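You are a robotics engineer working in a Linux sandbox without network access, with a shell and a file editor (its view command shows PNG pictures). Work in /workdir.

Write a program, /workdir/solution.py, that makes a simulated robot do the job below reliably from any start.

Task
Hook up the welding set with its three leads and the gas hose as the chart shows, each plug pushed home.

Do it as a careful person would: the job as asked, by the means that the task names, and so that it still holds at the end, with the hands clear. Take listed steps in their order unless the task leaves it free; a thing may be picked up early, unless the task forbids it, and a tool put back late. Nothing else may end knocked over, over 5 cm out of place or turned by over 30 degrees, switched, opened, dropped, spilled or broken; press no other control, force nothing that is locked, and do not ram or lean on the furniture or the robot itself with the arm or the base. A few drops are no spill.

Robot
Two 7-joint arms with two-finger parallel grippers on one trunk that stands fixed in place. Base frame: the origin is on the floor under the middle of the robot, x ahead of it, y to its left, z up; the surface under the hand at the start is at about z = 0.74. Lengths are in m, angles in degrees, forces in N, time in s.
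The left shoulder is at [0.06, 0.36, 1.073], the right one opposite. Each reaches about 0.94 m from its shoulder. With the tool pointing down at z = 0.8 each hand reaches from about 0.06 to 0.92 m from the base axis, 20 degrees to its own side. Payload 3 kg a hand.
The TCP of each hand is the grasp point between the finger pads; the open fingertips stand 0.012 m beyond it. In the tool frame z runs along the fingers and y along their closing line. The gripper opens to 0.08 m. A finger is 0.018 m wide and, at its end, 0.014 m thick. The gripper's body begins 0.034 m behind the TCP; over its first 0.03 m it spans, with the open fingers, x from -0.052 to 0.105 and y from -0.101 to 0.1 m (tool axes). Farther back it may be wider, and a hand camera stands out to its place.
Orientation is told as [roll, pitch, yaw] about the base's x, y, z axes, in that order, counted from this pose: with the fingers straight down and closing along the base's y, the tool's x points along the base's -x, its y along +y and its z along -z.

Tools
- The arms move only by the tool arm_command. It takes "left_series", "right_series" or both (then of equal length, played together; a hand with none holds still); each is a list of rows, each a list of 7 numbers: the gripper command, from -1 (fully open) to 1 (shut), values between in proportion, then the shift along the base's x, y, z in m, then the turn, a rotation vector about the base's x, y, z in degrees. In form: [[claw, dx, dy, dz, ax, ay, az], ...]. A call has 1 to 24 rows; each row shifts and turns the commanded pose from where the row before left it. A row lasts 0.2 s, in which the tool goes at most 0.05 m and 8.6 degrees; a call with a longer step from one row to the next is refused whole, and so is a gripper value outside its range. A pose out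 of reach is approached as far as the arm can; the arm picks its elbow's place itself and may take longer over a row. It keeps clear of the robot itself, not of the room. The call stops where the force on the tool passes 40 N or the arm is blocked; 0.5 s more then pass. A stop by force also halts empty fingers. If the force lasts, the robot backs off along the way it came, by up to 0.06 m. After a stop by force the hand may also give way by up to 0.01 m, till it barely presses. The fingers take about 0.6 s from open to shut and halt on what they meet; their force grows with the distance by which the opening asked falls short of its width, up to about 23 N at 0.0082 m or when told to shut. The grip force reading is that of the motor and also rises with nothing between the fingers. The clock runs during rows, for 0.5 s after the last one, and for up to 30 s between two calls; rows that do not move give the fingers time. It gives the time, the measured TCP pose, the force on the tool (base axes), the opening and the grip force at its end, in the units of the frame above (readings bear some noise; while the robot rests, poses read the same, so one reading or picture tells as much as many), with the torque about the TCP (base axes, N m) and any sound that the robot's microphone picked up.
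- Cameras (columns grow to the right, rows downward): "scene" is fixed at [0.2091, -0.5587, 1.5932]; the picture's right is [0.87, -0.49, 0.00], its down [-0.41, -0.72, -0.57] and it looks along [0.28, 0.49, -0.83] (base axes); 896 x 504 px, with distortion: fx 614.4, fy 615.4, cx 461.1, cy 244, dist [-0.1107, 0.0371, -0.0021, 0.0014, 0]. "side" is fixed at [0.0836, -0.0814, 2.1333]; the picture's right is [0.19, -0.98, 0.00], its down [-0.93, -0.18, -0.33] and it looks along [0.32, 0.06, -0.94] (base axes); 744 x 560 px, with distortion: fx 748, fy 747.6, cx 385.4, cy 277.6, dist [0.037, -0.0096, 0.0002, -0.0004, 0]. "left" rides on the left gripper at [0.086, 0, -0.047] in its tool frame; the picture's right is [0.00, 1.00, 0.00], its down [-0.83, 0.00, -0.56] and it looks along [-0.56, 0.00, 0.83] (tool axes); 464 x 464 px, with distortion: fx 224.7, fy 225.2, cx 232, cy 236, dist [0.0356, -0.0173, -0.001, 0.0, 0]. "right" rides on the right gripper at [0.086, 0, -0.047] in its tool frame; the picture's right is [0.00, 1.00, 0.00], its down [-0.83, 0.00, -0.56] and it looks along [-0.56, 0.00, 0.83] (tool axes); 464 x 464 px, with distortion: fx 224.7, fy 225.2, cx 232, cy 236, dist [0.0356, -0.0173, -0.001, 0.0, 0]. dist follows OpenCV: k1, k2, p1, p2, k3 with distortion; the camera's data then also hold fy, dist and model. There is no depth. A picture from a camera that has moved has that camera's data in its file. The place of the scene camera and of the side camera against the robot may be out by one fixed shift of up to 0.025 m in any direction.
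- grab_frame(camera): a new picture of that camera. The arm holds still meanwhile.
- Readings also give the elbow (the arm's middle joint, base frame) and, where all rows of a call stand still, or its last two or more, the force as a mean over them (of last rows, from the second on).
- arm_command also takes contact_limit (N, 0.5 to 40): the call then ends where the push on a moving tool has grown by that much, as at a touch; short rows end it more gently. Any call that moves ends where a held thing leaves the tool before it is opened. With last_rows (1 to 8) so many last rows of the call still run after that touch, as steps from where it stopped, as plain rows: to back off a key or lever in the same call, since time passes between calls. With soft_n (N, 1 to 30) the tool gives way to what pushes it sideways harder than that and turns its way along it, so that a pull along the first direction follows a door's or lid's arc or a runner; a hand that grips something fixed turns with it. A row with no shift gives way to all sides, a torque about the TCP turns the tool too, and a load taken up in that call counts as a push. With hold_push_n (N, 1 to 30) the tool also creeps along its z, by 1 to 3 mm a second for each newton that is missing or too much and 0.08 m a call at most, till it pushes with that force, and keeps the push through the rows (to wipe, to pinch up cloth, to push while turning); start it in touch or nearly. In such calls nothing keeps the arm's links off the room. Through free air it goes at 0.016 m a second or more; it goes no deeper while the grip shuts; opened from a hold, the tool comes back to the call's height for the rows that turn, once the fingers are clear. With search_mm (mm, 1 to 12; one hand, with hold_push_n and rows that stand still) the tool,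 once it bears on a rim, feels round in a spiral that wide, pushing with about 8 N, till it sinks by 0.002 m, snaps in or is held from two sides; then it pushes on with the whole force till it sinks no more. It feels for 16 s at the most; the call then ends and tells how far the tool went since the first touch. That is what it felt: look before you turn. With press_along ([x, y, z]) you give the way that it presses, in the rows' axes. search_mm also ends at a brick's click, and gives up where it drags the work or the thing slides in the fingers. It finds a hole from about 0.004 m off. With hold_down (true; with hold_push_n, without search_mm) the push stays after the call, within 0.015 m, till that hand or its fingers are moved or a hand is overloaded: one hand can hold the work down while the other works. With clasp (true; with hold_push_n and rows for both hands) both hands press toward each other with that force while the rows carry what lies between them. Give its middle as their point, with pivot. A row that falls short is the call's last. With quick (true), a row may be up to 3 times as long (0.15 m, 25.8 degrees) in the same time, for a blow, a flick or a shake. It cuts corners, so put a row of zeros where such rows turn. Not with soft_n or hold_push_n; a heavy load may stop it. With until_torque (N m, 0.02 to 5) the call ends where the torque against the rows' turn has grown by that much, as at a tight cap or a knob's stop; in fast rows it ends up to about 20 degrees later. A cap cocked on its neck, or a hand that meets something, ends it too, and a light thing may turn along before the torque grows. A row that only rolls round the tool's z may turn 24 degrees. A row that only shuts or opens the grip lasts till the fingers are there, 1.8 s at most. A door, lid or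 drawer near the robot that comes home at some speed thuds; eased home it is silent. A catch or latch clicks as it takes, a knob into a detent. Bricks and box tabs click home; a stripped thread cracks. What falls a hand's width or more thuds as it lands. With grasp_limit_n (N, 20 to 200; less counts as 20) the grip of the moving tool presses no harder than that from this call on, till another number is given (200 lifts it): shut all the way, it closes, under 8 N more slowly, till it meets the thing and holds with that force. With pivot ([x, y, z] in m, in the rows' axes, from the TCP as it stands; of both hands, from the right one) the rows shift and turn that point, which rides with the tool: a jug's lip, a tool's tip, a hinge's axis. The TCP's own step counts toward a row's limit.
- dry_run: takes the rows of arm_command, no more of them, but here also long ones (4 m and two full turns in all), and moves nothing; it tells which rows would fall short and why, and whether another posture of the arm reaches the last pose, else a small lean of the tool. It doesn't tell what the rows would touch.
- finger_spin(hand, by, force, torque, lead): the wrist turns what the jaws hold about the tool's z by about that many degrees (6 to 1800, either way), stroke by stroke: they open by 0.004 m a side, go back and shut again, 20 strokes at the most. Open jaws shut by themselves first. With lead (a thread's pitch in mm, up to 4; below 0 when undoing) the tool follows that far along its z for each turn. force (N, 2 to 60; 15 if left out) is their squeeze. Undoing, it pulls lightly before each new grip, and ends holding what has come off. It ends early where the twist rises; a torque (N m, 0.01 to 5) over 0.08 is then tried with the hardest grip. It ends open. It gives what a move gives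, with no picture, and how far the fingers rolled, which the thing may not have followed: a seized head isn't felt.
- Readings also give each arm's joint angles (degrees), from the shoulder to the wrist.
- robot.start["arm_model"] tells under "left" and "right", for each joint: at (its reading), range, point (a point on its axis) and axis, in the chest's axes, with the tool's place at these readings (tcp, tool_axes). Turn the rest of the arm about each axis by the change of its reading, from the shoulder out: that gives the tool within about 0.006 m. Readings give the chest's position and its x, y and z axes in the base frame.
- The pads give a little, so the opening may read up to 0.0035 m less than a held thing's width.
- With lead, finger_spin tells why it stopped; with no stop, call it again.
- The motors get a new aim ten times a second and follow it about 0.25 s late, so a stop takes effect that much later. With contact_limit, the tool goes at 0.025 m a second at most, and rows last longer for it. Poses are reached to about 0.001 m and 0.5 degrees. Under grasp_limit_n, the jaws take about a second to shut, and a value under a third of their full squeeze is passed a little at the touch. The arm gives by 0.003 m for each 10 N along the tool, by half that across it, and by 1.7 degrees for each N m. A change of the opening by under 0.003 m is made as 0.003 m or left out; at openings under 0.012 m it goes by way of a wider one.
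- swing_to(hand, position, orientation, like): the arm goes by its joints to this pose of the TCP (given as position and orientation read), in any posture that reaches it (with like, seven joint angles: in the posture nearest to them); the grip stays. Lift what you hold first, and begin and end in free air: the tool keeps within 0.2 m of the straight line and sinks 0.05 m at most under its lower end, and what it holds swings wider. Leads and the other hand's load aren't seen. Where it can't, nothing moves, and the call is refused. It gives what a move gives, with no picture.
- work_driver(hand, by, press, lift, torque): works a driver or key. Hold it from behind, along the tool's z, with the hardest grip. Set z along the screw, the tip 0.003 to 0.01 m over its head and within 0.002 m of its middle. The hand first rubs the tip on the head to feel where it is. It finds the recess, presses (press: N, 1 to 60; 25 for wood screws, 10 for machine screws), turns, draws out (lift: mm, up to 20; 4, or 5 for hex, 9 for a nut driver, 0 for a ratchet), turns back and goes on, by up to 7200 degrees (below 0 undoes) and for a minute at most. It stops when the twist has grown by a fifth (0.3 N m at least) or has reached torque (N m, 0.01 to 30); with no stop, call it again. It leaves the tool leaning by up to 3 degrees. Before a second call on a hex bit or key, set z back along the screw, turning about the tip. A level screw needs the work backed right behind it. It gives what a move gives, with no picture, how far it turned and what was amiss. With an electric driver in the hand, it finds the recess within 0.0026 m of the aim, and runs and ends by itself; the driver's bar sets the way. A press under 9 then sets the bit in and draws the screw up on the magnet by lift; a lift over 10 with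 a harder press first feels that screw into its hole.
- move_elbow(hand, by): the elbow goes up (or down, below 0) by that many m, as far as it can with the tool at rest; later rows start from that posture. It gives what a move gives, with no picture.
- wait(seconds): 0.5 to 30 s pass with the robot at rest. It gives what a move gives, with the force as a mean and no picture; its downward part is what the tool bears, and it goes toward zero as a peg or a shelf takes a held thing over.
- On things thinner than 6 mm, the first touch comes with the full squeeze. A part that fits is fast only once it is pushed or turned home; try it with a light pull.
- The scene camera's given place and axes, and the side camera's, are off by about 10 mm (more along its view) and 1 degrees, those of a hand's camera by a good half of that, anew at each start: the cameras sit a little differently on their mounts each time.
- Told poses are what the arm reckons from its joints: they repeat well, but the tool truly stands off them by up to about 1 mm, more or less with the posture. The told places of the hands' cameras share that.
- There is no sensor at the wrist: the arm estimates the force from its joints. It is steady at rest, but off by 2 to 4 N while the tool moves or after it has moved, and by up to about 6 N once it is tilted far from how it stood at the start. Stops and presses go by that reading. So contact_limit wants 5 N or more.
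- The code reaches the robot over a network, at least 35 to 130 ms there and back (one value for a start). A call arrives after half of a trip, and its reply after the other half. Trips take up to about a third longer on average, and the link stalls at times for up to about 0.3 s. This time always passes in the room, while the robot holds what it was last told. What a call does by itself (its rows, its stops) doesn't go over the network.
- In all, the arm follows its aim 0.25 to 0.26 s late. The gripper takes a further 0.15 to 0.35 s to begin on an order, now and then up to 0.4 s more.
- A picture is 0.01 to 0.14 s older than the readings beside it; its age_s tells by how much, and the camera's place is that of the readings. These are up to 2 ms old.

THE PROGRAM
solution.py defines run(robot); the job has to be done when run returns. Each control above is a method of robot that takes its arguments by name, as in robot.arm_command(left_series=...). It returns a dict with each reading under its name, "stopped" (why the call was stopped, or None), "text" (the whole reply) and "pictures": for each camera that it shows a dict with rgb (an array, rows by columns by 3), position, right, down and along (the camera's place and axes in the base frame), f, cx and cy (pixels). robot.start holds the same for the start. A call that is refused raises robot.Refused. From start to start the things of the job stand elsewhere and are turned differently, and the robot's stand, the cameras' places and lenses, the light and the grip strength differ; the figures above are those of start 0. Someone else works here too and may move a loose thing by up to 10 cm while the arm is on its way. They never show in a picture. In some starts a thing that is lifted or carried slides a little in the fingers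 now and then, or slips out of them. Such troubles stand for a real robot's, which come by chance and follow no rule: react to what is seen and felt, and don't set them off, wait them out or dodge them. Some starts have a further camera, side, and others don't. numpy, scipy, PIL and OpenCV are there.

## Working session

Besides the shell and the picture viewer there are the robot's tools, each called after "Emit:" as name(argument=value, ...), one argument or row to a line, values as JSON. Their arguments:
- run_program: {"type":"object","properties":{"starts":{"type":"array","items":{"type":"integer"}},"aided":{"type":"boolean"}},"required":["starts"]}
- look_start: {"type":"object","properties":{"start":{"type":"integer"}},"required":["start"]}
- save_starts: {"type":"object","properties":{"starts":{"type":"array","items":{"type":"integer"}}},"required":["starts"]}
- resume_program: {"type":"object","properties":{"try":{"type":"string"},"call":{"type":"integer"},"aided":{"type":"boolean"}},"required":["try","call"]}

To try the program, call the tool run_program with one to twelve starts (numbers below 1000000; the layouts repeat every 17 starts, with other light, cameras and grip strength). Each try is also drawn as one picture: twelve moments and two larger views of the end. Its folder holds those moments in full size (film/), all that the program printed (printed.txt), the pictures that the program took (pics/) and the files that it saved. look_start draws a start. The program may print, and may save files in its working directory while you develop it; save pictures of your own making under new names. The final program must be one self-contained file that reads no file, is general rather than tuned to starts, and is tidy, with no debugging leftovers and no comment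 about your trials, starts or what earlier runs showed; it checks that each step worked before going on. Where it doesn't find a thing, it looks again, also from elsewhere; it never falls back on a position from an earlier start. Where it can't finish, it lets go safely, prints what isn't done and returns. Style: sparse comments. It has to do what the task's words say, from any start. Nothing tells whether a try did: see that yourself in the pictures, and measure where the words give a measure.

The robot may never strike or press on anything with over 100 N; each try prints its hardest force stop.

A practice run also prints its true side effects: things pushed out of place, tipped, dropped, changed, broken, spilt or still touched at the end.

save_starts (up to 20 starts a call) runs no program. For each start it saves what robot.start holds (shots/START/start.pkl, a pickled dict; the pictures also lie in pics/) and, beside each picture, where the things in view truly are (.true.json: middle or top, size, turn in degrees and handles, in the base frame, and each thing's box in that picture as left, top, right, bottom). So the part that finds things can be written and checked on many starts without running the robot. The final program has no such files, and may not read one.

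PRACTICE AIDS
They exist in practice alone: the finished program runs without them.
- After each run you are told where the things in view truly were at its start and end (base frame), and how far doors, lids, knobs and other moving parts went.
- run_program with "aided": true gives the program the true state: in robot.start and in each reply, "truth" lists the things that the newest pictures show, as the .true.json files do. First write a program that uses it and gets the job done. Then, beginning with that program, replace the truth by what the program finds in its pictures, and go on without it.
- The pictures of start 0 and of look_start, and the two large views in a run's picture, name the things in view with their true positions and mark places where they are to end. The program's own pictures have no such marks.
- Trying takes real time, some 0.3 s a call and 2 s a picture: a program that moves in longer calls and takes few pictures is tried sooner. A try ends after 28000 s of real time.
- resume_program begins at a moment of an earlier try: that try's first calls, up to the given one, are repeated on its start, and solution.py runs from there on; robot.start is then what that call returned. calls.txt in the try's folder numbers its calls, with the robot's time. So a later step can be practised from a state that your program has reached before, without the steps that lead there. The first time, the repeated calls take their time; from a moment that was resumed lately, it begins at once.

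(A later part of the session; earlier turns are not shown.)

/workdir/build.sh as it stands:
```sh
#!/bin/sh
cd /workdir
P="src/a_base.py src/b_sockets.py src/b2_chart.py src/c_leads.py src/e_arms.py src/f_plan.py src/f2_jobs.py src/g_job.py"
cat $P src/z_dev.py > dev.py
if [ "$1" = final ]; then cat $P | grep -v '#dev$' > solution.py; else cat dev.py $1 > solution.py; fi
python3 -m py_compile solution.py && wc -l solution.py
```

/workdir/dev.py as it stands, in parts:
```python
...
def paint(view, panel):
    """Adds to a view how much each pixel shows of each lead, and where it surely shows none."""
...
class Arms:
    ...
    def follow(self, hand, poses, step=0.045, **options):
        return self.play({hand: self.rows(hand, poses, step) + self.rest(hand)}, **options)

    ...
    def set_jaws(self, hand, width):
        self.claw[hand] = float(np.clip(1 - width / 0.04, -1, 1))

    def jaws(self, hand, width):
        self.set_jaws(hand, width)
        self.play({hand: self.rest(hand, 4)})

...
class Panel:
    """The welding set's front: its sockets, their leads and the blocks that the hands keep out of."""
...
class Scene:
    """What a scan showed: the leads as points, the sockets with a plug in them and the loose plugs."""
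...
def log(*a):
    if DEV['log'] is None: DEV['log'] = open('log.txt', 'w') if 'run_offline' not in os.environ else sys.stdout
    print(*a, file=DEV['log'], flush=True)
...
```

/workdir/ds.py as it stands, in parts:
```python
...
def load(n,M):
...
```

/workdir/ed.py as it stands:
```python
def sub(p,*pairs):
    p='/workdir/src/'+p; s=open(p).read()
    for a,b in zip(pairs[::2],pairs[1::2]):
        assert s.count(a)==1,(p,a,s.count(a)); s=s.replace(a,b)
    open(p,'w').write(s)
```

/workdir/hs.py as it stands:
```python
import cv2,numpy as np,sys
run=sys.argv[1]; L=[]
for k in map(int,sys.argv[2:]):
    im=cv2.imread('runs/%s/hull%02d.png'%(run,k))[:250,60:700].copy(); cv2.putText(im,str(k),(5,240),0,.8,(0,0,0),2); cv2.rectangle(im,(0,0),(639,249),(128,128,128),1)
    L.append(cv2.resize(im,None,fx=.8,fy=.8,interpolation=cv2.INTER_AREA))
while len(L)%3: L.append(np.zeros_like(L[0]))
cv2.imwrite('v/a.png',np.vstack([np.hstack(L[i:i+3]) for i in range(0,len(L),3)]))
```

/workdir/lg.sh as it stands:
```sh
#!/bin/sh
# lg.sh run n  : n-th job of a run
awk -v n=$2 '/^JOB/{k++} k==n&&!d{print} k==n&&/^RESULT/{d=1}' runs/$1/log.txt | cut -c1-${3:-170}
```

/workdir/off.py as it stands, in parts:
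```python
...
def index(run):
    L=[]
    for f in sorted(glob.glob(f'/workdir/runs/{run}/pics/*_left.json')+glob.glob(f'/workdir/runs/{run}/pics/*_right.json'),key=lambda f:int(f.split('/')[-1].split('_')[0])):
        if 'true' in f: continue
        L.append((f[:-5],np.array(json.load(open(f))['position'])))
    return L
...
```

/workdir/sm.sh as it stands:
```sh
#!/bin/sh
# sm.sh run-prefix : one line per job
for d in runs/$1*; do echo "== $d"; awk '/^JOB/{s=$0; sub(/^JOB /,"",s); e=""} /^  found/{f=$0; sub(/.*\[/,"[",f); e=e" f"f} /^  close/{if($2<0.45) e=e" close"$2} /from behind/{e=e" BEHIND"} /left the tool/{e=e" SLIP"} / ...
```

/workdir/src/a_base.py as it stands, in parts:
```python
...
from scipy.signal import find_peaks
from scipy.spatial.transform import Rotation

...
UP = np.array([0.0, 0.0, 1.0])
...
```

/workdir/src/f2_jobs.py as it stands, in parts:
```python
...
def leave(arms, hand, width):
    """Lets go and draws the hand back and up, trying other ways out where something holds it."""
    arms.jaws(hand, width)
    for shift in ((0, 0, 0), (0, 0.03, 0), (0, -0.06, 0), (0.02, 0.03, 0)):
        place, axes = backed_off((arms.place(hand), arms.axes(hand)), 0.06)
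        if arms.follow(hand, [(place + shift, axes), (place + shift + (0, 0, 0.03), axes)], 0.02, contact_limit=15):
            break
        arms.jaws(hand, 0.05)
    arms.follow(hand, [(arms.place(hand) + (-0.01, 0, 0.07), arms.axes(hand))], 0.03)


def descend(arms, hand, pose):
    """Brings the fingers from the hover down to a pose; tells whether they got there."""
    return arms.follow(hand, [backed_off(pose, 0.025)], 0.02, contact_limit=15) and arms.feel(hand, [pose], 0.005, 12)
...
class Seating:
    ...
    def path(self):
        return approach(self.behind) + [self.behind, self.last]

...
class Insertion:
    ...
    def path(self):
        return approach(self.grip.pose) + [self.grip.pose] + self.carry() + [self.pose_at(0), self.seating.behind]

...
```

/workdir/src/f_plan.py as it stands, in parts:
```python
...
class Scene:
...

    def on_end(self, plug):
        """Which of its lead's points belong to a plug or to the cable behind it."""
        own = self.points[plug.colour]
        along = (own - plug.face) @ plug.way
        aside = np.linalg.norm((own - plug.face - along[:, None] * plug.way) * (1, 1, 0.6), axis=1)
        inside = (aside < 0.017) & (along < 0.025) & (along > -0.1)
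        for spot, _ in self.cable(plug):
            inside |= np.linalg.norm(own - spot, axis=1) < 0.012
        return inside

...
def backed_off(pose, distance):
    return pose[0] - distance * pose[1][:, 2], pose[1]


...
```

Emit:
run_program(
  starts=[8,14,9,12],
)

```text
start 8: the program ran to its end; ended at 772 s after 399 calls; force stops 0; side effects: none; picture: runs/027_start8/film.png
truly, at the start (base frame, m): black lead middle [0.4, 0.185, 0.746]; black plug middle [0.522, 0.195, 0.75], turned -111.0 degrees; black plug middle [0.485, 0.098, 0.75], turned -111.0 degrees; red lead middle [0.477, 0.047, 0.756]; red plug middle [0.572, 0.117, 0.751], turned -79.0 degrees; red plug middle [0.595, 0.015, 0.753], turned -77.0 degrees; yellow lead middle [0.464, -0.129, 0.745]; yellow plug middle [0.556, -0.053, 0.75], turned -74.0 degrees; yellow plug middle [0.585, -0.153, 0.75], turned -74.0 degrees; blue hose middle [0.41, -0.27, 0.745]; blue plug middle [0.499, -0.186, 0.748], turned -72.0 degrees; blue plug middle [0.532, -0.284, 0.748], turned -71.0 degrees
truly, at the end (base frame, m): black lead middle [0.551, 0.242, 0.777]; black plug middle [0.66, 0.305, 0.789], turned -89.0 degrees; black plug middle [0.661, 0.183, 0.79], turned -89.0 degrees; red lead middle [0.564, 0.002, 0.791]; red plug middle [0.66, 0.119, 0.79], turned -88.0 degrees; red plug middle [0.66, -0.119, 0.79], turned -92.0 degrees; yellow lead middle [0.55, 0.001, 0.786]; yellow plug middle [0.659, 0.056, 0.79], turned -88.0 degrees; yellow plug middle [0.658, -0.057, 0.79], turned -90.0 degrees; blue hose middle [0.551, -0.243, 0.778]; blue plug middle [0.662, -0.183, 0.79], turned -91.0 degrees; blue plug middle [0.661, -0.305, 0.79], turned -90.0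 degrees; job card middle [0.21, 0.72, 0.96], turned 0.0 degrees; square tube leg middle [0.445, -0.715, 0.795], turned -90.0 degrees; long apron middle [0.62, -0.508, 0.769], turned 0.0 degrees; long rib middle [0.62, -0.474, 0.769], turned 0.0 degrees
All plugs are home.

start 14: the program ran to its end; ended at 763 s after 423 calls; force stops 0; side effects: none; picture: runs/027_start14/film.png
truly, at the start (base frame, m): black lead middle [0.53, 0.264, 0.746]; black plug middle [0.593, 0.373, 0.75], turned -54.0 degrees; black plug middle [0.649, 0.279, 0.75], turned -56.0 degrees; red lead middle [0.516, 0.121, 0.748]; red plug middle [0.626, 0.167, 0.75], turned -92.0 degrees; red plug middle [0.628, 0.08, 0.75], turned -85.0 degrees; yellow lead middle [0.501, 0.104, 0.745]; yellow plug middle [0.616, 0.147, 0.75], turned -94.0 degrees; yellow plug middle [0.605, 0.044, 0.75], turned -95.0 degrees; blue hose middle [0.364, -0.101, 0.743]; blue plug middle [0.463, -0.029, 0.748], turned -79.0 degrees; blue plug middle [0.484, -0.131, 0.748], turned -79.0 degrees; long rib middle [0.62, -0.424, 0.769], turned 0.0 degrees
truly, at the end (base frame, m): black lead middle [0.551, 0.293, 0.776]; black plug middle [0.661, 0.355, 0.789], turned -90.0 degrees; black plug middle [0.661, 0.233, 0.789], turned -90.0 degrees; red lead middle [0.564, 0.049, 0.781]; red plug middle [0.66, 0.169, 0.79], turned -88.0 degrees; red plug middle [0.661, -0.069, 0.79], turned -92.0 degrees; yellow lead middle [0.551, 0.052, 0.773]; yellow plug middle [0.659, 0.107, 0.79], turned -90.0 degrees; yellow plug middle [0.658, -0.006, 0.791], turned -91.0 degrees; blue hose middle [0.551, -0.193, 0.779]; blue plug middle [0.662, -0.133, 0.79], turned -90.0 degrees;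 blue plug middle [0.661, -0.255, 0.79], turned -90.0 degrees; job card middle [0.21, 0.77, 0.96], turned 0.0 degrees; square tube leg middle [0.445, -0.665, 0.795], turned -90.0 degrees; square tube leg middle [0.445, -0.755, 0.795], turned -90.0 degrees; long rib middle [0.62, -0.492, 0.769], turned 0.0 degrees
All plugs are home.

start 9: the program ran to its end; ended at 846 s after 466 calls; force stops 0; side effects: none; picture: runs/027_start9/film.png
truly, at the start (base frame, m): black lead middle [0.563, 0.201, 0.752]; black plug middle [0.641, 0.297, 0.75], turned -67.0 degrees; black plug middle [0.681, 0.201, 0.75], turned -67.0 degrees; red lead middle [0.498, 0.101, 0.746]; red plug middle [0.597, 0.173, 0.75], turned -79.0 degrees; red plug middle [0.617, 0.071, 0.75], turned -79.0 degrees; yellow lead middle [0.482, -0.05, 0.745]; yellow plug middle [0.588, 0.009, 0.75], turned -86.0 degrees; yellow plug middle [0.594, -0.095, 0.75], turned -86.0 degrees; blue hose middle [0.502, -0.268, 0.745]; blue plug middle [0.619, -0.228, 0.748], turned -96.0 degrees; blue plug middle [0.608, -0.332, 0.748], turned -96.0 degrees
truly, at the end (base frame, m): black lead middle [0.601, 0.189, 0.787]; black plug middle [0.71, 0.255, 0.789], turned -90.0 degrees; black plug middle [0.71, 0.133, 0.79], turned -90.0 degrees; red lead middle [0.615, -0.05, 0.78]; red plug middle [0.71, 0.069, 0.79], turned -88.0 degrees; red plug middle [0.711, -0.169, 0.79], turned -92.0 degrees; yellow lead middle [0.601, -0.052, 0.778]; yellow plug middle [0.709, 0.007, 0.79], turned -90.0 degrees; yellow plug middle [0.709, -0.107, 0.791], turned -90.0 degrees; blue hose middle [0.601, -0.293, 0.778]; blue plug middle [0.711, -0.233, 0.79], turned -90.0 degrees;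 blue plug middle [0.711, -0.355, 0.79], turned -90.0 degrees; job card middle [0.26, 0.67, 0.96], turned 0.0 degrees; top tool cabinet drawer middle [0.1, 0.691, 0.872], slid to 0.0 (shut 0.0, open 0.375); square tube leg middle [0.495, -0.765, 0.795], turned -90.0 degrees
truly, parts that move: top tool cabinet drawer slides from 0 (shut) to 375 (open) mm: 0 at the start, 0 to 0 on the way, 0 at the end
All plugs are home.

start 12: the program ran to its end; ended at 809 s after 460 calls; force stops 1, the hardest at 44 N; side effects: none; picture: runs/027_start12/film.png
truly, at the start (base frame, m): black lead middle [0.29, 0.238, 0.749]; black plug middle [0.403, 0.282, 0.751], turned -94.0 degrees; black plug middle [0.399, 0.186, 0.75], turned -91.0 degrees; red lead middle [0.375, 0.271, 0.746]; red plug middle [0.467, 0.351, 0.75], turned -74.0 degrees; red plug middle [0.495, 0.251, 0.75], turned -74.0 degrees; yellow lead middle [0.332, 0.118, 0.745]; yellow plug middle [0.452, 0.135, 0.75], turned -107.0 degrees; yellow plug middle [0.421, 0.036, 0.75], turned -107.0 degrees; blue hose middle [0.345, -0.253, 0.745]; blue plug middle [0.418, -0.154, 0.748], turned -61.0 degrees; blue plug middle [0.468, -0.245, 0.748], turned -61.0 degrees
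truly, at the end (base frame, m): black lead middle [0.401, 0.343, 0.776]; black plug middle [0.51, 0.405, 0.789], turned -90.0 degrees; black plug middle [0.511, 0.283, 0.789], turned -89.0 degrees; red lead middle [0.415, 0.1, 0.779]; red plug middle [0.51, 0.22, 0.789], turned -88.0 degrees; red plug middle [0.511, -0.019, 0.79], turned -92.0 degrees; yellow lead middle [0.401, 0.09, 0.777]; yellow plug middle [0.508, 0.157, 0.789], turned -88.0 degrees; yellow plug middle [0.508, 0.043, 0.79], turned -89.0 degrees; blue hose middle [0.401, -0.144, 0.778]; blue plug middle [0.512, -0.083, 0.79], turned -90.0 degrees; blue plug middle [0.512, -0.205, 0.79], turned -90.0 degrees; square tube leg middle [0.295, -0.615, 0.795], turned -90.0 degrees; long apron middle [0.47, -0.476, 0.769], turned 0.0 degrees; long rib middle [0.47, -0.442, 0.769], turned 0.0 degrees; long apron middle [0.47, -0.408, 0.769], turned 0.0 degrees
All plugs are home.
```

```bash
cd /workdir; ./sm.sh 027 190 | sed 's/ 0.7[45][0-9]* *\]/]/'; grep -h -B3 -A1 "passed its limit" runs/027_start12/log.txt | cut -c1-210
```

```text
== runs/027_start12
+ left blue [ 0.4306 -0.1449] y29 q0.86->6 cost -0.23 tilt 28 b28 f[-3.6 -1.9 0.7] BEHIND
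+ right blue [ 0.4843 -0.2469] y-25 q0.87->7 cost -0.60 tilt 28 b28 f[-5.3 -4. 1.1]
+ left red [0.5092 0.2547] y15 q0.91->5 cost -0.10 tilt 28 b28 f[-4.2 -0.1 -0.1]
+ left red [0.4639 0.2211] y43 q0.92->2 cost -0.51 tilt 28 b28 f[-4.8 0.3 -0.3]
+ left yellow [0.4668 0.0747] y-8 q0.73->3 cost 0.85 tilt 28 b28 f[-2.8 -0.4 1.5] BEHIND SLIP
- left TUG yellow [0.4831 0.0115] y-19 q0.69->4 cost 0.94 tilt 0 at [0.326 0.087 0.754] by [-0.026 -0.015 0.003] to yellow [0.4735 0.0548 0.7498] y1 p0.0 q0.00 touch STOP44
+ left yellow [ 0.301 -0.001] y-89 q0.76->4 cost 0.93 tilt 28 b28 f[-6.9 -1.4 -0.1]
- left TUG black [0.4632 0.1673 0.774 ] y-31 p-14.4 q0.90->0 cost 1.55 tilt 0 at [0.395 0.209 0.794] by [-0.042 0.074 0.003] to black [0.4326 0.2808 0.774 ] y-1 p-14.4 q0.00
+ left black [0.435 0.2819] y1 q0.88->0 cost -0.10 tilt 12 b28 f[-5.8 1.2 -0.2]
- left TUG black [0.4155 0.1953] y-55 q0.88->1 cost 0.60 tilt 0 at [0.379 0.246 0.759] by [0.028 0.048 0.003] to black [0.4635 0.2679 0.7503] y-25 p0.0 q0.00
+ left black [0.471 0.2636] y-24 q0.86->1 cost -0.26 tilt 23 b37 f[-5.7 2.7 -2.6] BEHIND
END [0, 1, 2, 3, 4, 5, 6, 7]
== runs/027_start14
+ right blue [ 0.4986 -0.1285] y11 q0.77->7 cost -0.35 tilt 28 b28 f[-4.4 -2.7 0.7]
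+ right blue [ 0.4973 -0.035] y76 q0.82->6 cost -0.57 tilt 28 b28 f[-4.9 -1.8 0.3]
- left TUG black [0.6049 0.3794] y36 q0.95->0 cost 1.04 tilt 0 at [0.554 0.343 0.755] by [-0.026 -0.015 0.003] to black [0.5901 0.334 0.7501] y6 p0.0 q0.00
+ left black [0.5943 0.3473] y15 q0.94->0 cost 0.27 tilt 28 b28 f[-4.3 0.7 -0.5] SHORT
+ left black [0.6579 0.2497] y-3 q0.85->1 cost -0.58 tilt 28 b28 f[-4.1 -0.3 0.7] BEHIND
+ left red [0.6431 0.0812] y7 q0.89->5 cost 1.34 tilt 28 b28 f[-5.2 -2. -0. ]
- left TUG red [0.6028 0.1515] y47 q0.90->2 cost 1.64 tilt 0 at [0.546 0.093 0.761] by [-0.074 -0.043 0.003] to red [0.5292 0.109 0.7501] y47 p0.0 q0.00
+ left red [0.5155 0.1211] y67 q0.93->2 cost -0.12 tilt 28 b28 twist 10 f[-6.2 0.6 0.7]
+ left yellow [0.6057 0.0772] y1 q0.76->3 cost 0.26 tilt 28 b28 f[-3.3 0.1 0.9] BEHIND SLIP
+ left yellow [0.6493 0.021] y2 q0.77->4 cost -0.07 tilt 28 b28 f[-3.6 -0.8 0.2]
END [0, 1, 2, 3, 4, 5, 6, 7]
== runs/027_start8
+ left black [0.5359 0.1904] y-21 q0.85->0 cost -0.28 tilt 28 b28 f[-5.5 2.1 -0.7] BEHIND
+ right red [0.6099 0.0174] y11 p5.8 q0.94->5 cost -0.35 tilt 23 b33 f[-4.1 0.6 1.6]
- left red [0.5838 0.0823] y47 q0.96->2 cost -0.60 tilt 28 b28 touch
+ left black [0.5237 0.0931] y-68 q0.86->1 cost -0.40 tilt 28 b28 f[-5. 1.6 -0.2] BEHIND
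+ right red [0.5161 0.0673] y66 q0.95->2 cost -0.17 tilt 28 b28 f[-2.8 1.5 -0.7]
+ right yellow [ 0.6018 -0.1484] y15 q0.79->4 cost 0.19 tilt 28 b28 rise 0.034 f[-2.6 -0.3 -0.5]
+ right blue [ 0.5466 -0.279] y18 q0.89->7 cost -0.15 tilt 28 b28 f[-3.8 -1.2 0.9]
+ right blue [ 0.5444 -0.1232] y54 q0.83->6 cost -0.60 tilt 28 b28 f[-2.3 -0.1 0.5]
+ left yellow [ 0.65 -0.0029] y-12 q0.73->3 cost -0.16 tilt 28 b28 f[-2.6 -0.1 -1.2] BEHIND
END [0, 1, 2, 3, 4, 5, 6, 7]
== runs/027_start9
+ right red [0.6304 0.0741] y11 q0.96->5 cost -0.60 tilt 28 b28 f[-6.5 -0. 0.2] BEHIND
+ right blue [ 0.6214 -0.3314] y-6 q0.92->7 cost -0.15 tilt 28 b28 f[-6.1 -0.4 2.1]
+ right blue [ 0.6485 -0.199] y31 q0.95->6 cost -0.60 tilt 28 b28 f[-3.4 -0.5 2. ]
+ left black [0.636 0.2643] y44 q0.94->0 cost -0.08 tilt 28 b28 f[-5.7 1.5 -1.9]
+ left black [0.7105 0.1666] y5 q0.85->1 cost -0.53 tilt 28 b28 f[-3.1 0.7 -0. ]
- left TUG red [0.5958 0.0626] y60 p-7.7 q0.95->2 cost 0.97 tilt 0 at [ 0.546 -0.026 0.766] by [0. 0.03 0.003] to red [0.6333 0.0557 0.7507] y30 p-7.7 q0.00
- right TUG red [0.5916 0.0439] y60 p-8.1 q0.94->2 cost 1.75 tilt 0 at [ 0.54 -0.043 0.763] by [0.015 0.026 0.003] to red [0.6432 0.0327 0.7507] y30 p-8.1 q0.00
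+ left red [0.6137 0.0391] y52 p-8.5 q0.93->2 cost 1.62 tilt 28 b28 twist 10 f[-3.2 -1.1 -0.9]
- right TUG yellow [ 0.6111 -0.092] y5 q0.82->4 cost 1.26 tilt 0 at [ 0.549 -0.098 0.757] by [ 0. -0.085 0.003] to yellow [ 0.6111 -0.177 0.7502] y5 p0.0 q0.00
+ right yellow [ 0.613 -0.1801] y-5 q0.85->4 cost 0.09 tilt 28 b28 rise 0.034 f[-4.4 -1.4 1.7]
- right TUG yellow [0.642 0.0236] y28 q0.88->3 cost 1.01 tilt 20 at [ 0.538 -0.04 0.757] by [0.015 0.026 0.003] to yellow [ 0.6747 -0.0109 0.7502] y-2 p0.0 q0.00
+ left yellow [0.6728 0.0202] y16 q0.86->3 cost 0.09 tilt 28 b28 f[-3.9 0.9 -0.2] BEHIND
END [0, 1, 2, 3, 4, 5, 6, 7]
     t483.6 l [0.3055 0.075  0.7579] [-0.1, -0.2, -32.9] F [5.4, 2.5, 0.2] o 0.005 41.9 stopped in row 14 (left hand): the force on the tool changed by as much as was asked; the comma 
     t485.7 l [0.3056 0.0747 0.7579] [-0.1, -0.2, -32.9] F [0.5, 0.3, -0.5] o 0.022 0.4  
     t490.0 l [0.3049 0.0748 0.8472] [-0.1, -0.2, -33.0] F [2.7, 1.2, -2.1] o 0.0222 1.5  
     t491.3 l [0.3032 0.0779 0.8964] [-0.5, -1.5, -34.0] F [-1.3, -0.1, -0.3] o 0.034 0.0 stopped in row 4 (left hand): the force on the tool passed its limit at 44 N (the readings are  
RESULT 4 False
```

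```bash
cd /workdir && python3 hs.py 027_start12 0 4 5 6 7 8; ./lg.sh 027_start12 6 200; ./lg.sh 027_start8 3 230; ls runs/027_start12/film; cp v/a.png v/b.png; python3 hs.py 027_start8 2 3 4;  python3 -c "
import cv2,numpy as np
cv2.imwrite('v/a.png',np.vstack([cv2.imread('v/b.png'),cv2.imread('v/a.png')]))"
```

```text
JOB left TUG yellow [0.4831 0.0115 0.7498] y-19 p0.0 q0.69->4 cost 0.94 tilt 0 at [0.326 0.087 0.754] by [-0.026 -0.015  0.003] to yellow [0.4735 0.0548 0.7498] y1 p0.0 q0.00
     t474.4 l [0.3275 0.0873 0.8197] [-0.1, 0.0, -51.3] F [-0.1, -0.1, -0.3] o 0.0215 0.0  
     t476.8 l [0.3258 0.0868 0.7789] [-0.1, 0.0, -51.2] F [-0.6, -0.7, 0.1] o 0.0215 0.2  
     t478.6 l [0.3258 0.0871 0.7543] [-0.1, -0.1, -51.7] F [0.8, -0.8, -0.4] o 0.0215 0.0  
     t480.2 l [0.3259 0.087  0.7544] [0.4, 0.1, -51.8] F [1.1, -0.3, 0.0] o 0.005 41.5  
     t483.6 l [0.3055 0.075  0.7579] [-0.1, -0.2, -32.9] F [5.4, 2.5, 0.2] o 0.005 41.9 stopped in row 14 (left hand): the force on the tool changed by as much as was asked; the comma 
     t485.7 l [0.3056 0.0747 0.7579] [-0.1, -0.2, -32.9] F [0.5, 0.3, -0.5] o 0.022 0.4  
     t490.0 l [0.3049 0.0748 0.8472] [-0.1, -0.2, -33.0] F [2.7, 1.2, -2.1] o 0.0222 1.5  
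     t491.3 l [0.3032 0.0779 0.8964] [-0.5, -1.5, -34.0] F [-1.3, -0.1, -0.3] o 0.034 0.0 stopped in row 4 (left hand): the force on the tool passed its limit at 44 N (the readings are  
RESULT 4 False
JOB left red [0.5838 0.0823 0.7505] y47 p0.0 q0.96->2 cost -0.60 tilt 28 b28 twist 0 w 0.040 rise 0.003
     t254.6 l [0.545  0.0394 0.8146] [0.2, -28.0, 47.0] F [-1.0, 1.2, 0.3] o 0.0396 0.1  
  close 0.76
     t257.2 l [0.5569 0.0533 0.7805] [0.3, -28.0, 47.5] F [-0.5, -0.2, 1.3] o 0.0396 0.0  
     t259.2 l [0.5643 0.0614 0.7574] [-0.3, -28.0, 47.3] F [-0.6, 0.6, 0.8] o 0.0396 0.1  
     t261.1 l [0.5643 0.0614 0.7574] [-0.3, -28.0, 47.3] F [-0.5, 0.3, 0.7] o 0.0202 41.9  
     t265.5 l [0.596  0.0866 0.8021] [-0.5, -28.7, 26.6] F [3.9, -5.2, -2.4] o 0.0202 42.5 stopped in row 12 (left hand): the force on the tool changed by as much as was asked; the comma 
     t268.3 l [0.5622 0.064  0.8004] [0.0, -27.8, 45.6] F [0.5, 2.2, -0.7] o 0.0202 42.0  
     t270.8 l [0.5629 0.0644 0.7601] [0.0, -27.8, 45.6] F [0.3, 1.3, 1.5] o 0.0202 41.7  
     t272.6 l [0.5629 0.0644 0.7602] [0.0, -27.8, 45.6] F [0.3, 1.3, 1.9] o 0.0343 0.1  
     t277.1 l [0.5438 0.0448 0.8428] [0.0, -27.9, 45.8] F [0.4, 1.0, -3.4] o 0.0343 0.1  
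RESULT 2 False
00_0s.png
01_28s.png
02_69s.png
03_97s.png
04_124s.png
05_178s.png
06_229s.png
07_342s.png
08_438s.png
09_548s.png
10_758s.png
11_809s.png
```

View /workdir/v/a.png

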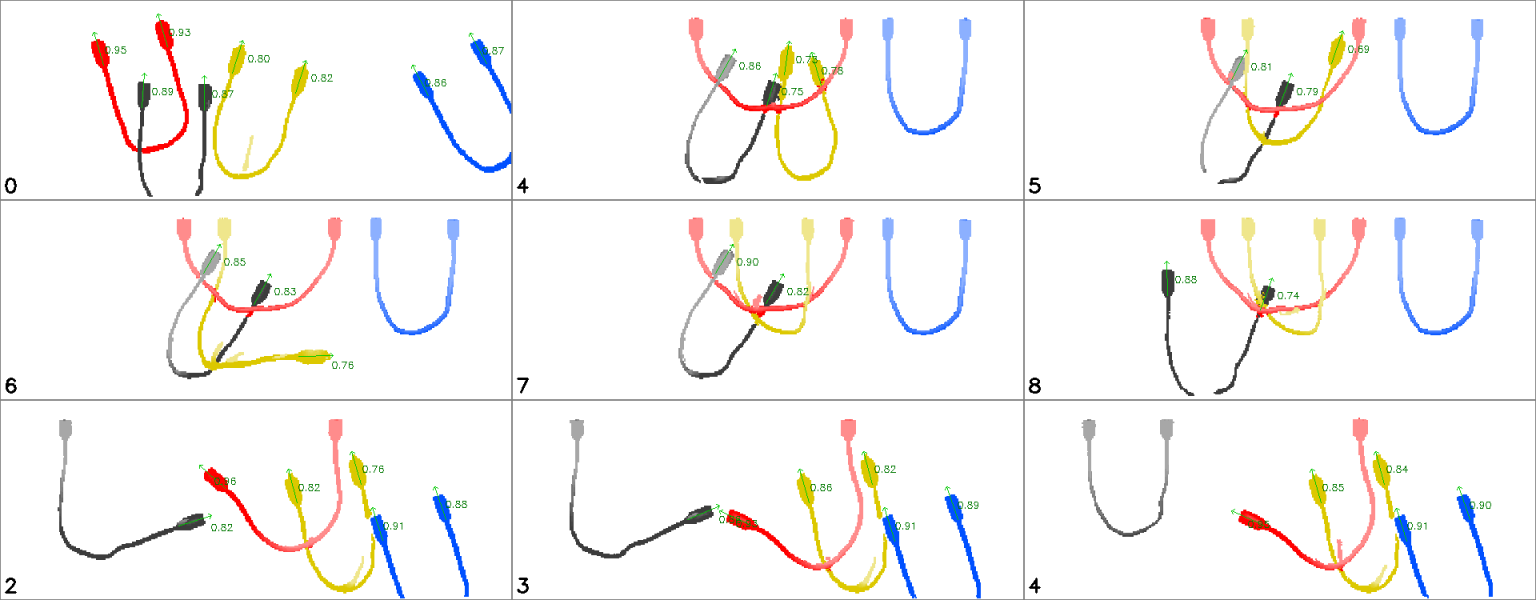

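```bash
cd /workdir && cat t_all.py ds.py | head -40; cat > /tmp/e.py <<'E'
import sys; sys.path.insert(0,'/workdir')
from ed import sub
sub('f2_jobs.py','''    for shift in ((0, 0, 0), (0, 0.03, 0), (0, -0.06, 0), (0.02, 0.03, 0)):
        place, axes = backed_off((arms.place(hand), arms.axes(hand)), 0.06)
        if arms.follow(hand, [(place + shift, axes), (place + shift + (0, 0, 0.03), axes)], 0.02, contact_limit=15):
            break
        arms.jaws(hand, 0.05)
    arms.follow(hand, [(arms.place(hand) + (-0.01, 0, 0.07), arms.axes(hand))], 0.03)
''','''    place, axes = backed_off((arms.place(hand), arms.axes(hand)), 0.06)
    for aside in (0, 0.03, -0.03, 0.06, -0.06):
        way_out = place + aside * axes[:, 1]
        if arms.follow(hand, [(way_out, axes), (way_out + 0.03 * UP, axes)], 0.02, contact_limit=15):
            arms.set_jaws(hand, 0.08)
            if arms.follow(hand, [(way_out + (-0.01, 0, 0.1), axes)], 0.02, contact_limit=15):
                break
        arms.jaws(hand, 0.06)
''')
sub('f_plan.py','''    def on_end(self, plug):''','''    def lies_on(self, upper, lower):
        """Whether one lead crosses over another."""
        above, below = self.points[upper], self.points[lower]
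        if not (len(above) and len(below)):
            return False
        distance, nearest = cKDTree(below[:, :2]).query(above[:, :2], distance_upper_bound=0.012)
        close = distance < 0.012
        log('   cross', upper, lower, np.sum(distance < 0.001), close.any() and (above[close, 2].mean() - below[nearest[close], 2].mean()).round(4)) if np.sum(distance < 0.001) else 0  #dev
        return np.sum(distance < 0.001) > 10 and above[close, 2].mean() > below[nearest[close], 2].mean() + 0.002

    def on_end(self, plug):''')
sub('a_base.py','from scipy.spatial.transform','from scipy.spatial import cKDTree\nfrom scipy.spatial.transform')
E
python3 /tmp/e.py; ./build.sh
```

```text
import os; os.environ['run_offline']='1'
import dev as M, numpy as np, ds, sys, cv2
W=('black', 'black', 'red', 'yellow', 'yellow', 'red', 'blue', 'blue')
L=[]
for n in range(17):
    V,S,m,T=ds.load(n,M); P=M.Panel(S,W)
    sc=M.Scene([M.paint(v,P) for v in V if v.tag=='top'],P)
    a,b=M.picture(sc,P); b=b[:280]
    for k,s in enumerate(S):
        c=int((P.y+.48-s[1])/.00125); cv2.rectangle(b,(c-6,0),(c+6,16),{'black':(0,0,0),'red':(0,0,255),'yellow':(0,200,220),'blue':(255,80,0)}[W[k]],-1)
    cv2.putText(b,'%d X%.3f Y%.3f'%(n,P.x,P.y),(5,270),0,.8,(0,0,0),2); cv2.rectangle(b,(0,0),(767,279),(128,128,128),1)
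    L.append(cv2.resize(b,None,fx=.66,fy=.66,interpolation=cv2.INTER_AREA))
L.append(np.zeros_like(L[0]))
cv2.imwrite('v/all.png',np.vstack([np.hstack(L[i:i+3]) for i in range(0,18,3)]))
import glob,pickle,numpy as np
np.set_printoptions(precision=4,suppress=True,linewidth=170)
RUN={int(d.split('start')[1]):d for d in sorted(glob.glob('/workdir/runs/01[123]_start*'))}
def load(n,M):
    d=RUN[n]; data=pickle.load(open(d+'/data.pkl','rb')); S,m=pickle.load(open(d+'/cal.pkl','rb'))
    V=[]
    for e in data:
        v=M.View(e['pic'],e['hand'],m[e['hand']]); v.tag=e['tag']; v.truth=e['truth']; v.opening=e['opening']; V.append(v)
    T={}
    for v in V:
        for t in v.truth or []:
            if t['name'].endswith('plug'): T[(t['name'],tuple(np.round(t['centre'],3)))]=t
    return V,S,m,list(T.values())
1168 solution.py
```

```bash
cd /workdir && cat > /tmp/t1.py <<'E'
import sys,os; sys.path.insert(0,'/workdir'); os.environ['run_offline']='1'
import dev as M, numpy as np, ds
W=('black', 'black', 'red', 'yellow', 'yellow', 'red', 'blue', 'blue')
for n in (1,2,3,4,5,8,9,12,13,14,16):
    V,S,m,T=ds.load(n,M); P=M.Panel(S,W)
    sc=M.Scene([M.paint(v,P) for v in V if v.tag=='top'],P)
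    z={t['name'].split()[0]:t['centre'][2] for v in V for t in v.truth or [] if t['name'].endswith(('lead','hose'))}
    print(n,z,[(a,b) for a in M.COLOURS for b in M.COLOURS if a!=b and sc.lies_on(a,b)])
E
python3 /tmp/t1.py
```

```text
   cross red yellow 253 0.0164
   cross yellow red 578 -0.0523
1 {'black': 0.746, 'red': 0.746, 'yellow': 0.744, 'blue': 0.745} [('red', 'yellow')]
   cross black red 1488 -0.006
   cross red black 1624 0.0146
2 {'black': 0.746, 'red': 0.765, 'yellow': 0.745, 'blue': 0.745} [('red', 'black')]
   cross yellow blue 5 0.0033
   cross blue yellow 5 0.0014
3 {'black': 0.746, 'red': 0.746, 'yellow': 0.745, 'blue': 0.747} []
   cross black red 205 -0.0167
   cross red black 153 0.0103
4 {'black': 0.746, 'red': 0.753, 'yellow': 0.745, 'blue': 0.744} [('red', 'black')]
   cross red yellow 237 -0.0058
   cross yellow red 178 -0.0174
5 {'black': 0.746, 'red': 0.748, 'yellow': 0.745, 'blue': 0.745} []
   cross black red 646 0.0014
   cross red black 930 0.0097
8 {'black': 0.746, 'red': 0.756, 'yellow': 0.745, 'blue': 0.745} [('red', 'black')]
   cross black red 4 -0.0035
   cross red black 2 -0.0099
9 {'black': 0.752, 'red': 0.746, 'yellow': 0.745, 'blue': 0.745} []
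   cross black red 4 0.0046
   cross red black 2 -0.0031
12 {'black': 0.749, 'red': 0.746, 'yellow': 0.745, 'blue': 0.745} []
   cross black red 70 0.0111
   cross red black 82 -0.0074
13 {'black': 0.746, 'red': 0.746, 'yellow': 0.745, 'blue': 0.745} [('black', 'red')]
   cross red yellow 793 0.0035
   cross yellow red 949 -0.0225
14 {'black': 0.746, 'red': 0.748, 'yellow': 0.745, 'blue': 0.743} [('red', 'yellow')]
   cross yellow blue 19 0.0003
   cross blue yellow 47 0.009
16 {'black': 0.746, 'red': 0.746, 'yellow': 0.746, 'blue': 0.747} [('blue', 'yellow')]
```

```bash
cd /workdir && awk '/^SCAN 2 /,/^JOB/' runs/027_start12/log.txt | grep -E "opt|JOB" | cut -c1-150; python3 -c "
import cv2,numpy as np
a=cv2.imread('runs/027_start12/scan02.jpg')[:280,100:450]; b=cv2.imread('runs/027_start12/scan03.jpg')[:280,150:500]; c=cv2.imread('runs/027_start12/scan04.jpg')[:280,150:500]
cv2.imwrite('v/a.png',cv2.resize(np.hstack([a,b,c]),None,fx=1.3,fy=1.3,interpolation=cv2.INTER_CUBIC))"
```

```text
   opt red [0.5092 0.2547 0.7503] y15 p0.0 q0.91->5 cost -0.10 tilt 28 b28 twist 0 w 0.040 rise 0.003
   opt black [0.4164 0.2816 0.7503] y-3 p0.0 q0.89->0 cost 0.16 tilt 28 b28 twist 0 w 0.040 rise 0.003
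   opt red [0.4811 0.3546 0.7503] y16 p0.0 q0.94->2 cost 0.47 tilt 28 b28 twist 0 w 0.040 rise 0.003
   opt TUG black [0.4125 0.1867 0.7503] y1 p0.0 q0.88->1 cost 2.25 tilt 0 at [0.252 0.193 0.754] by [0.085 0.    0.003] to black [0.4975 0.1867 0.7503
   opt black [0.4125 0.1867 0.7503] y1 p0.0 q0.88->1 cost 2.67 tilt 28 b33 twist 0 w 0.028 rise 0.003
   opt TUG yellow [0.4682 0.1311 0.7498] y-18 p0.0 q0.80->1 cost 3.54 tilt 0 at [0.409 0.15  0.757] by [ 0.026 -0.015  0.003] to yellow [0.4971 0.1376
   opt TUG red [0.5092 0.2547 0.7503] y15 p0.0 q0.91->1 cost 3.77 tilt 20 at [0.448 0.237 0.757] by [-0.055  0.     0.003] to red [0.4564 0.2326 0.750
JOB left red [0.5092 0.2547 0.7503] y15 p0.0 q0.91->5 cost -0.10 tilt 28 b28 twist 0 w 0.040 rise 0.003
```

View /workdir/v/a.png

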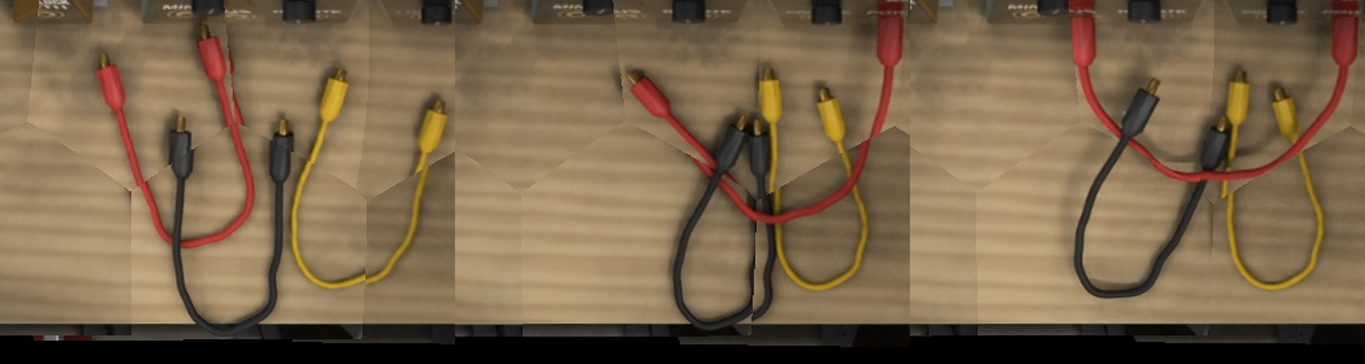

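```bash
cd /workdir && python3 - <<'E'
import re
p='src/f_plan.py'; s=open(p).read(); a=s.index('    def lies_on'); b=s.index('    def on_end'); open(p,'w').write(s[:a]+s[b:])
p='src/a_base.py'; s=open(p).read(); open(p,'w').write(s.replace('from scipy.spatial import cKDTree\n',''))
E
./build.sh
```

```text
1157 solution.py
```

Emit:
run_program(
  starts=[0,6,7,13,15,16],
)

```text
start 0: the program ran to its end; ended at 809 s after 434 calls; force stops 0; side effects: none; picture: runs/028_start0/film.png
truly, at the start (base frame, m): black lead middle [0.421, 0.343, 0.746]; black plug middle [0.544, 0.336, 0.75], turned -119.0 degrees; black plug middle [0.494, 0.245, 0.75], turned -119.0 degrees; red lead middle [0.404, 0.129, 0.746]; red plug middle [0.525, 0.116, 0.75], turned -121.0 degrees; red plug middle [0.471, 0.027, 0.75], turned -121.0 degrees; yellow lead middle [0.399, -0.083, 0.745]; yellow plug middle [0.521, -0.078, 0.75], turned -113.0 degrees; yellow plug middle [0.48, -0.173, 0.75], turned -113.0 degrees; blue hose middle [0.296, -0.233, 0.745]; blue plug middle [0.419, -0.244, 0.748], turned -120.0 degrees; blue plug middle [0.367, -0.334, 0.748], turned -120.0 degrees; long rib middle [0.52, -0.524, 0.769], turned 0.0 degrees
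truly, at the end (base frame, m): black lead middle [0.451, 0.193, 0.776]; black plug middle [0.561, 0.255, 0.789], turned -89.0 degrees; black plug middle [0.561, 0.133, 0.789], turned -90.0 degrees; red lead middle [0.464, -0.051, 0.78]; red plug middle [0.56, 0.069, 0.79], turned -88.0 degrees; red plug middle [0.561, -0.169, 0.79], turned -92.0 degrees; yellow lead middle [0.452, -0.051, 0.773]; yellow plug middle [0.559, 0.007, 0.789], turned -90.0 degrees; yellow plug middle [0.559, -0.107, 0.791], turned -90.0 degrees; blue hose middle [0.451, -0.294, 0.776]; blue plug middle [0.562, -0.233, 0.79], turned -90.0 degrees; blue plug middle [0.562, -0.355, 0.789], turned -90.0 degrees; job card middle [0.11, 0.67, 0.96], turned 0.0 degrees; long rib middle [0.52, -0.524, 0.769], turned 0.0 degrees; long apron middle [0.52, -0.558, 0.769], turned 0.0 degrees; long rib middle [0.52, -0.592, 0.769], turned 0.0 degrees
All plugs are home.

start 6: the program ran to its end; ended at 751 s after 377 calls; force stops 0; side effects: none; picture: runs/028_start6/film.png
truly, at the start (base frame, m): black lead middle [0.498, 0.352, 0.746]; black plug middle [0.619, 0.369, 0.75], turned -107.0 degrees; black plug middle [0.589, 0.27, 0.75], turned -107.0 degrees; red lead middle [0.512, 0.129, 0.746]; red plug middle [0.611, 0.201, 0.75], turned -79.0 degrees; red plug middle [0.631, 0.099, 0.75], turned -79.0 degrees; yellow lead middle [0.46, -0.034, 0.745]; yellow plug middle [0.581, -0.029, 0.75], turned -113.0 degrees; yellow plug middle [0.54, -0.125, 0.75], turned -113.0 degrees; blue hose middle [0.432, -0.236, 0.745]; blue plug middle [0.553, -0.212, 0.748], turned -103.0 degrees; blue plug middle [0.529, -0.313, 0.748], turned -103.0 degrees
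truly, at the end (base frame, m): black lead middle [0.551, 0.244, 0.776]; black plug middle [0.66, 0.305, 0.789], turned -90.0 degrees; black plug middle [0.66, 0.183, 0.789], turned -91.0 degrees; red lead middle [0.564, -0.001, 0.778]; red plug middle [0.659, 0.119, 0.79], turned -88.0 degrees; red plug middle [0.661, -0.119, 0.79], turned -92.0 degrees; yellow lead middle [0.551, 0.002, 0.775]; yellow plug middle [0.659, 0.057, 0.789], turned -90.0 degrees; yellow plug middle [0.658, -0.057, 0.789], turned -91.0 degrees; blue hose middle [0.551, -0.244, 0.778]; blue plug middle [0.661, -0.183, 0.79], turned -90.0 degrees; blue plug middle [0.661, -0.305, 0.79], turned -91.0 degrees; job card middle [0.21, 0.72, 0.96], turned 0.0 degrees; square tube leg middle [0.445, -0.715, 0.795], turned -90.0 degrees; long apron middle [0.62, -0.508, 0.769], turned 0.0 degrees; long rib middle [0.62, -0.474, 0.769], turned 0.0 degrees
All plugs are home.

start 7: the program ran to its end; ended at 634 s after 332 calls; force stops 0; side effects: none; picture: runs/028_start7/film.png
truly, at the start (base frame, m): black lead middle [0.385, 0.177, 0.746]; black plug middle [0.487, 0.245, 0.75], turned -82.0 degrees; black plug middle [0.502, 0.142, 0.75], turned -82.0 degrees; red lead middle [0.427, -0.007, 0.746]; red plug middle [0.517, 0.075, 0.75], turned -73.0 degrees; red plug middle [0.548, -0.025, 0.75], turned -73.0 degrees; yellow lead middle [0.388, -0.13, 0.745]; yellow plug middle [0.504, -0.093, 0.75], turned -98.0 degrees; yellow plug middle [0.49, -0.196, 0.75], turned -98.0 degrees; blue hose middle [0.4, -0.321, 0.745]; blue plug middle [0.519, -0.287, 0.748], turned -99.0 degrees; blue plug middle [0.503, -0.39, 0.748], turned -99.0 degrees
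truly, at the end (base frame, m): black lead middle [0.5, 0.194, 0.777]; black plug middle [0.61, 0.255, 0.79], turned -90.0 degrees; black plug middle [0.609, 0.133, 0.79], turned -89.0 degrees; red lead middle [0.514, -0.051, 0.779]; red plug middle [0.609, 0.069, 0.79], turned -88.0 degrees; red plug middle [0.61, -0.169, 0.79], turned -92.0 degrees; yellow lead middle [0.501, -0.051, 0.778]; yellow plug middle [0.609, 0.007, 0.791], turned -90.0 degrees; yellow plug middle [0.609, -0.107, 0.79], turned -91.0 degrees; blue hose middle [0.501, -0.293, 0.777]; blue plug middle [0.612, -0.233, 0.79], turned -90.0 degrees; blue plug middle [0.611, -0.355, 0.79], turned -90.0 degrees; job card middle [0.16, 0.67, 0.96], turned 0.0 degrees; long rib middle [0.57, -0.524, 0.769], turned 0.0 degrees; long apron middle [0.57, -0.558, 0.769], turned 0.0 degrees; long rib middle [0.57, -0.592, 0.769], turned 0.0 degrees
All plugs are home.

start 13: the program ran to its end; ended at 763 s after 439 calls; force stops 0; side effects: none; picture: runs/028_start13/film.png
truly, at the start (base frame, m): black lead middle [0.349, 0.369, 0.746]; black plug middle [0.465, 0.409, 0.75], turned -96.0 degrees; black plug middle [0.454, 0.306, 0.75], turned -96.0 degrees; red lead middle [0.421, 0.248, 0.746]; red plug middle [0.546, 0.248, 0.75], turned -119.0 degrees; red plug middle [0.496, 0.156, 0.75], turned -118.0 degrees; yellow lead middle [0.402, 0.095, 0.745]; yellow plug middle [0.523, 0.081, 0.75], turned -122.0 degrees; yellow plug middle [0.467, -0.007, 0.75], turned -122.0 degrees; blue hose middle [0.299, -0.156, 0.745]; blue plug middle [0.402, -0.088, 0.748], turned -82.0 degrees; blue plug middle [0.418, -0.191, 0.748], turned -81.0 degrees
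truly, at the end (base frame, m): black lead middle [0.451, 0.344, 0.777]; black plug middle [0.56, 0.405, 0.789], turned -90.0 degrees; black plug middle [0.561, 0.283, 0.79], turned -91.0 degrees; red lead middle [0.464, 0.097, 0.78]; red plug middle [0.56, 0.219, 0.79], turned -88.0 degrees; red plug middle [0.56, -0.019, 0.79], turned -92.0 degrees; yellow lead middle [0.452, 0.102, 0.773]; yellow plug middle [0.559, 0.157, 0.789], turned -91.0 degrees; yellow plug middle [0.559, 0.044, 0.791], turned -92.0 degrees; blue hose middle [0.451, -0.144, 0.777]; blue plug middle [0.561, -0.083, 0.79], turned -90.0 degrees; blue plug middle [0.562, -0.205, 0.79], turned -90.0 degrees; square tube leg middle [0.345, -0.615, 0.795], turned -90.0 degrees; long apron middle [0.52, -0.476, 0.769], turned 0.0 degrees; long rib middle [0.52, -0.442, 0.769], turned 0.0 degrees; square tube leg middle [0.345, -0.705, 0.795], turned -90.0 degrees
All plugs are home.

start 15: the program ran to its end; ended at 734 s after 416 calls; force stops 0; side effects: none; picture: runs/028_start15/film.png
truly, at the start (base frame, m): black lead middle [0.391, 0.214, 0.746]; black plug middle [0.503, 0.264, 0.75], turned -91.0 degrees; black plug middle [0.501, 0.16, 0.75], turned -91.0 degrees; red lead middle [0.371, 0.073, 0.746]; red plug middle [0.49, 0.103, 0.75], turned -101.0 degrees; red plug middle [0.47, 0.0, 0.75], turned -101.0 degrees; yellow lead middle [0.298, -0.116, 0.745]; yellow plug middle [0.399, -0.049, 0.75], turned -82.0 degrees; yellow plug middle [0.414, -0.152, 0.75], turned -82.0 degrees; blue hose middle [0.403, -0.231, 0.745]; blue plug middle [0.521, -0.194, 0.748], turned -98.0 degrees; blue plug middle [0.507, -0.297, 0.748], turned -98.0 degrees
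truly, at the end (base frame, m): black lead middle [0.451, 0.193, 0.778]; black plug middle [0.561, 0.255, 0.79], turned -89.0 degrees; black plug middle [0.56, 0.133, 0.789], turned -90.0 degrees; red lead middle [0.465, -0.05, 0.778]; red plug middle [0.561, 0.069, 0.79], turned -88.0 degrees; red plug middle [0.56, -0.169, 0.79], turned -92.0 degrees; yellow lead middle [0.451, -0.047, 0.781]; yellow plug middle [0.559, 0.008, 0.79], turned -91.0 degrees; yellow plug middle [0.559, -0.107, 0.79], turned -89.0 degrees; blue hose middle [0.451, -0.293, 0.778]; blue plug middle [0.561, -0.233, 0.79], turned -90.0 degrees; blue plug middle [0.561, -0.355, 0.79], turned -90.0 degrees; long rib middle [0.52, -0.524, 0.769], turned 0.0 degrees; long apron middle [0.52, -0.558, 0.769], turned 0.0 degrees; long rib middle [0.52, -0.592, 0.769], turned 0.0 degrees; long apron middle [0.52, -0.626, 0.769], turned 0.0 degrees
All plugs are home.

start 16: the program ran to its end; ended at 1094 s after 596 calls; force stops 0; side effects: none; picture: runs/028_start16/film.png
truly, at the start (base frame, m): black lead middle [0.516, 0.192, 0.746]; black plug middle [0.624, 0.25, 0.75], turned -87.0 degrees; black plug middle [0.63, 0.146, 0.75], turned -87.0 degrees; red lead middle [0.535, 0.02, 0.746]; red plug middle [0.647, 0.071, 0.75], turned -91.0 degrees; red plug middle [0.645, -0.034, 0.75], turned -91.0 degrees; yellow lead middle [0.509, -0.172, 0.746]; yellow plug middle [0.616, -0.114, 0.75], turned -88.0 degrees; yellow plug middle [0.62, -0.221, 0.751], turned -87.0 degrees; blue hose middle [0.51, -0.271, 0.747]; blue plug middle [0.634, -0.279, 0.748], turned -118.0 degrees; blue plug middle [0.583, -0.369, 0.748], turned -118.0 degrees; long rib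 middle [0.62, -0.524, 0.769], turned 0.0 degrees; long apron middle [0.62, -0.558, 0.769], turned 0.0 degrees; long rib middle [0.62, -0.592, 0.769], turned 0.0 degrees
truly, at the end (base frame, m): black lead middle [0.551, 0.194, 0.776]; black plug middle [0.659, 0.255, 0.79], turned -89.0 degrees; black plug middle [0.66, 0.133, 0.789], turned -90.0 degrees; red lead middle [0.564, -0.051, 0.778]; red plug middle [0.66, 0.069, 0.79], turned -87.0 degrees; red plug middle [0.661, -0.169, 0.79], turned -92.0 degrees; yellow lead middle [0.552, -0.054, 0.775]; yellow plug middle [0.658, 0.007, 0.789], turned -89.0 degrees; yellow plug middle [0.659, -0.107, 0.791], turned -90.0 degrees; blue hose middle [0.551, -0.295, 0.778]; blue plug middle [0.661, -0.233, 0.79], turned -89.0 degrees; blue plug middle [0.662, -0.355, 0.79], turned -90.0 degrees; long rib middle [0.62, -0.524, 0.769], turned 0.0 degrees; square tube leg middle [0.445, -0.765, 0.795], turned -90.0 degrees; long apron middle [0.62, -0.558, 0.769], turned 0.0 degrees; long rib middle [0.62, -0.592, 0.769], turned 0.0 degrees
All plugs are home.
```

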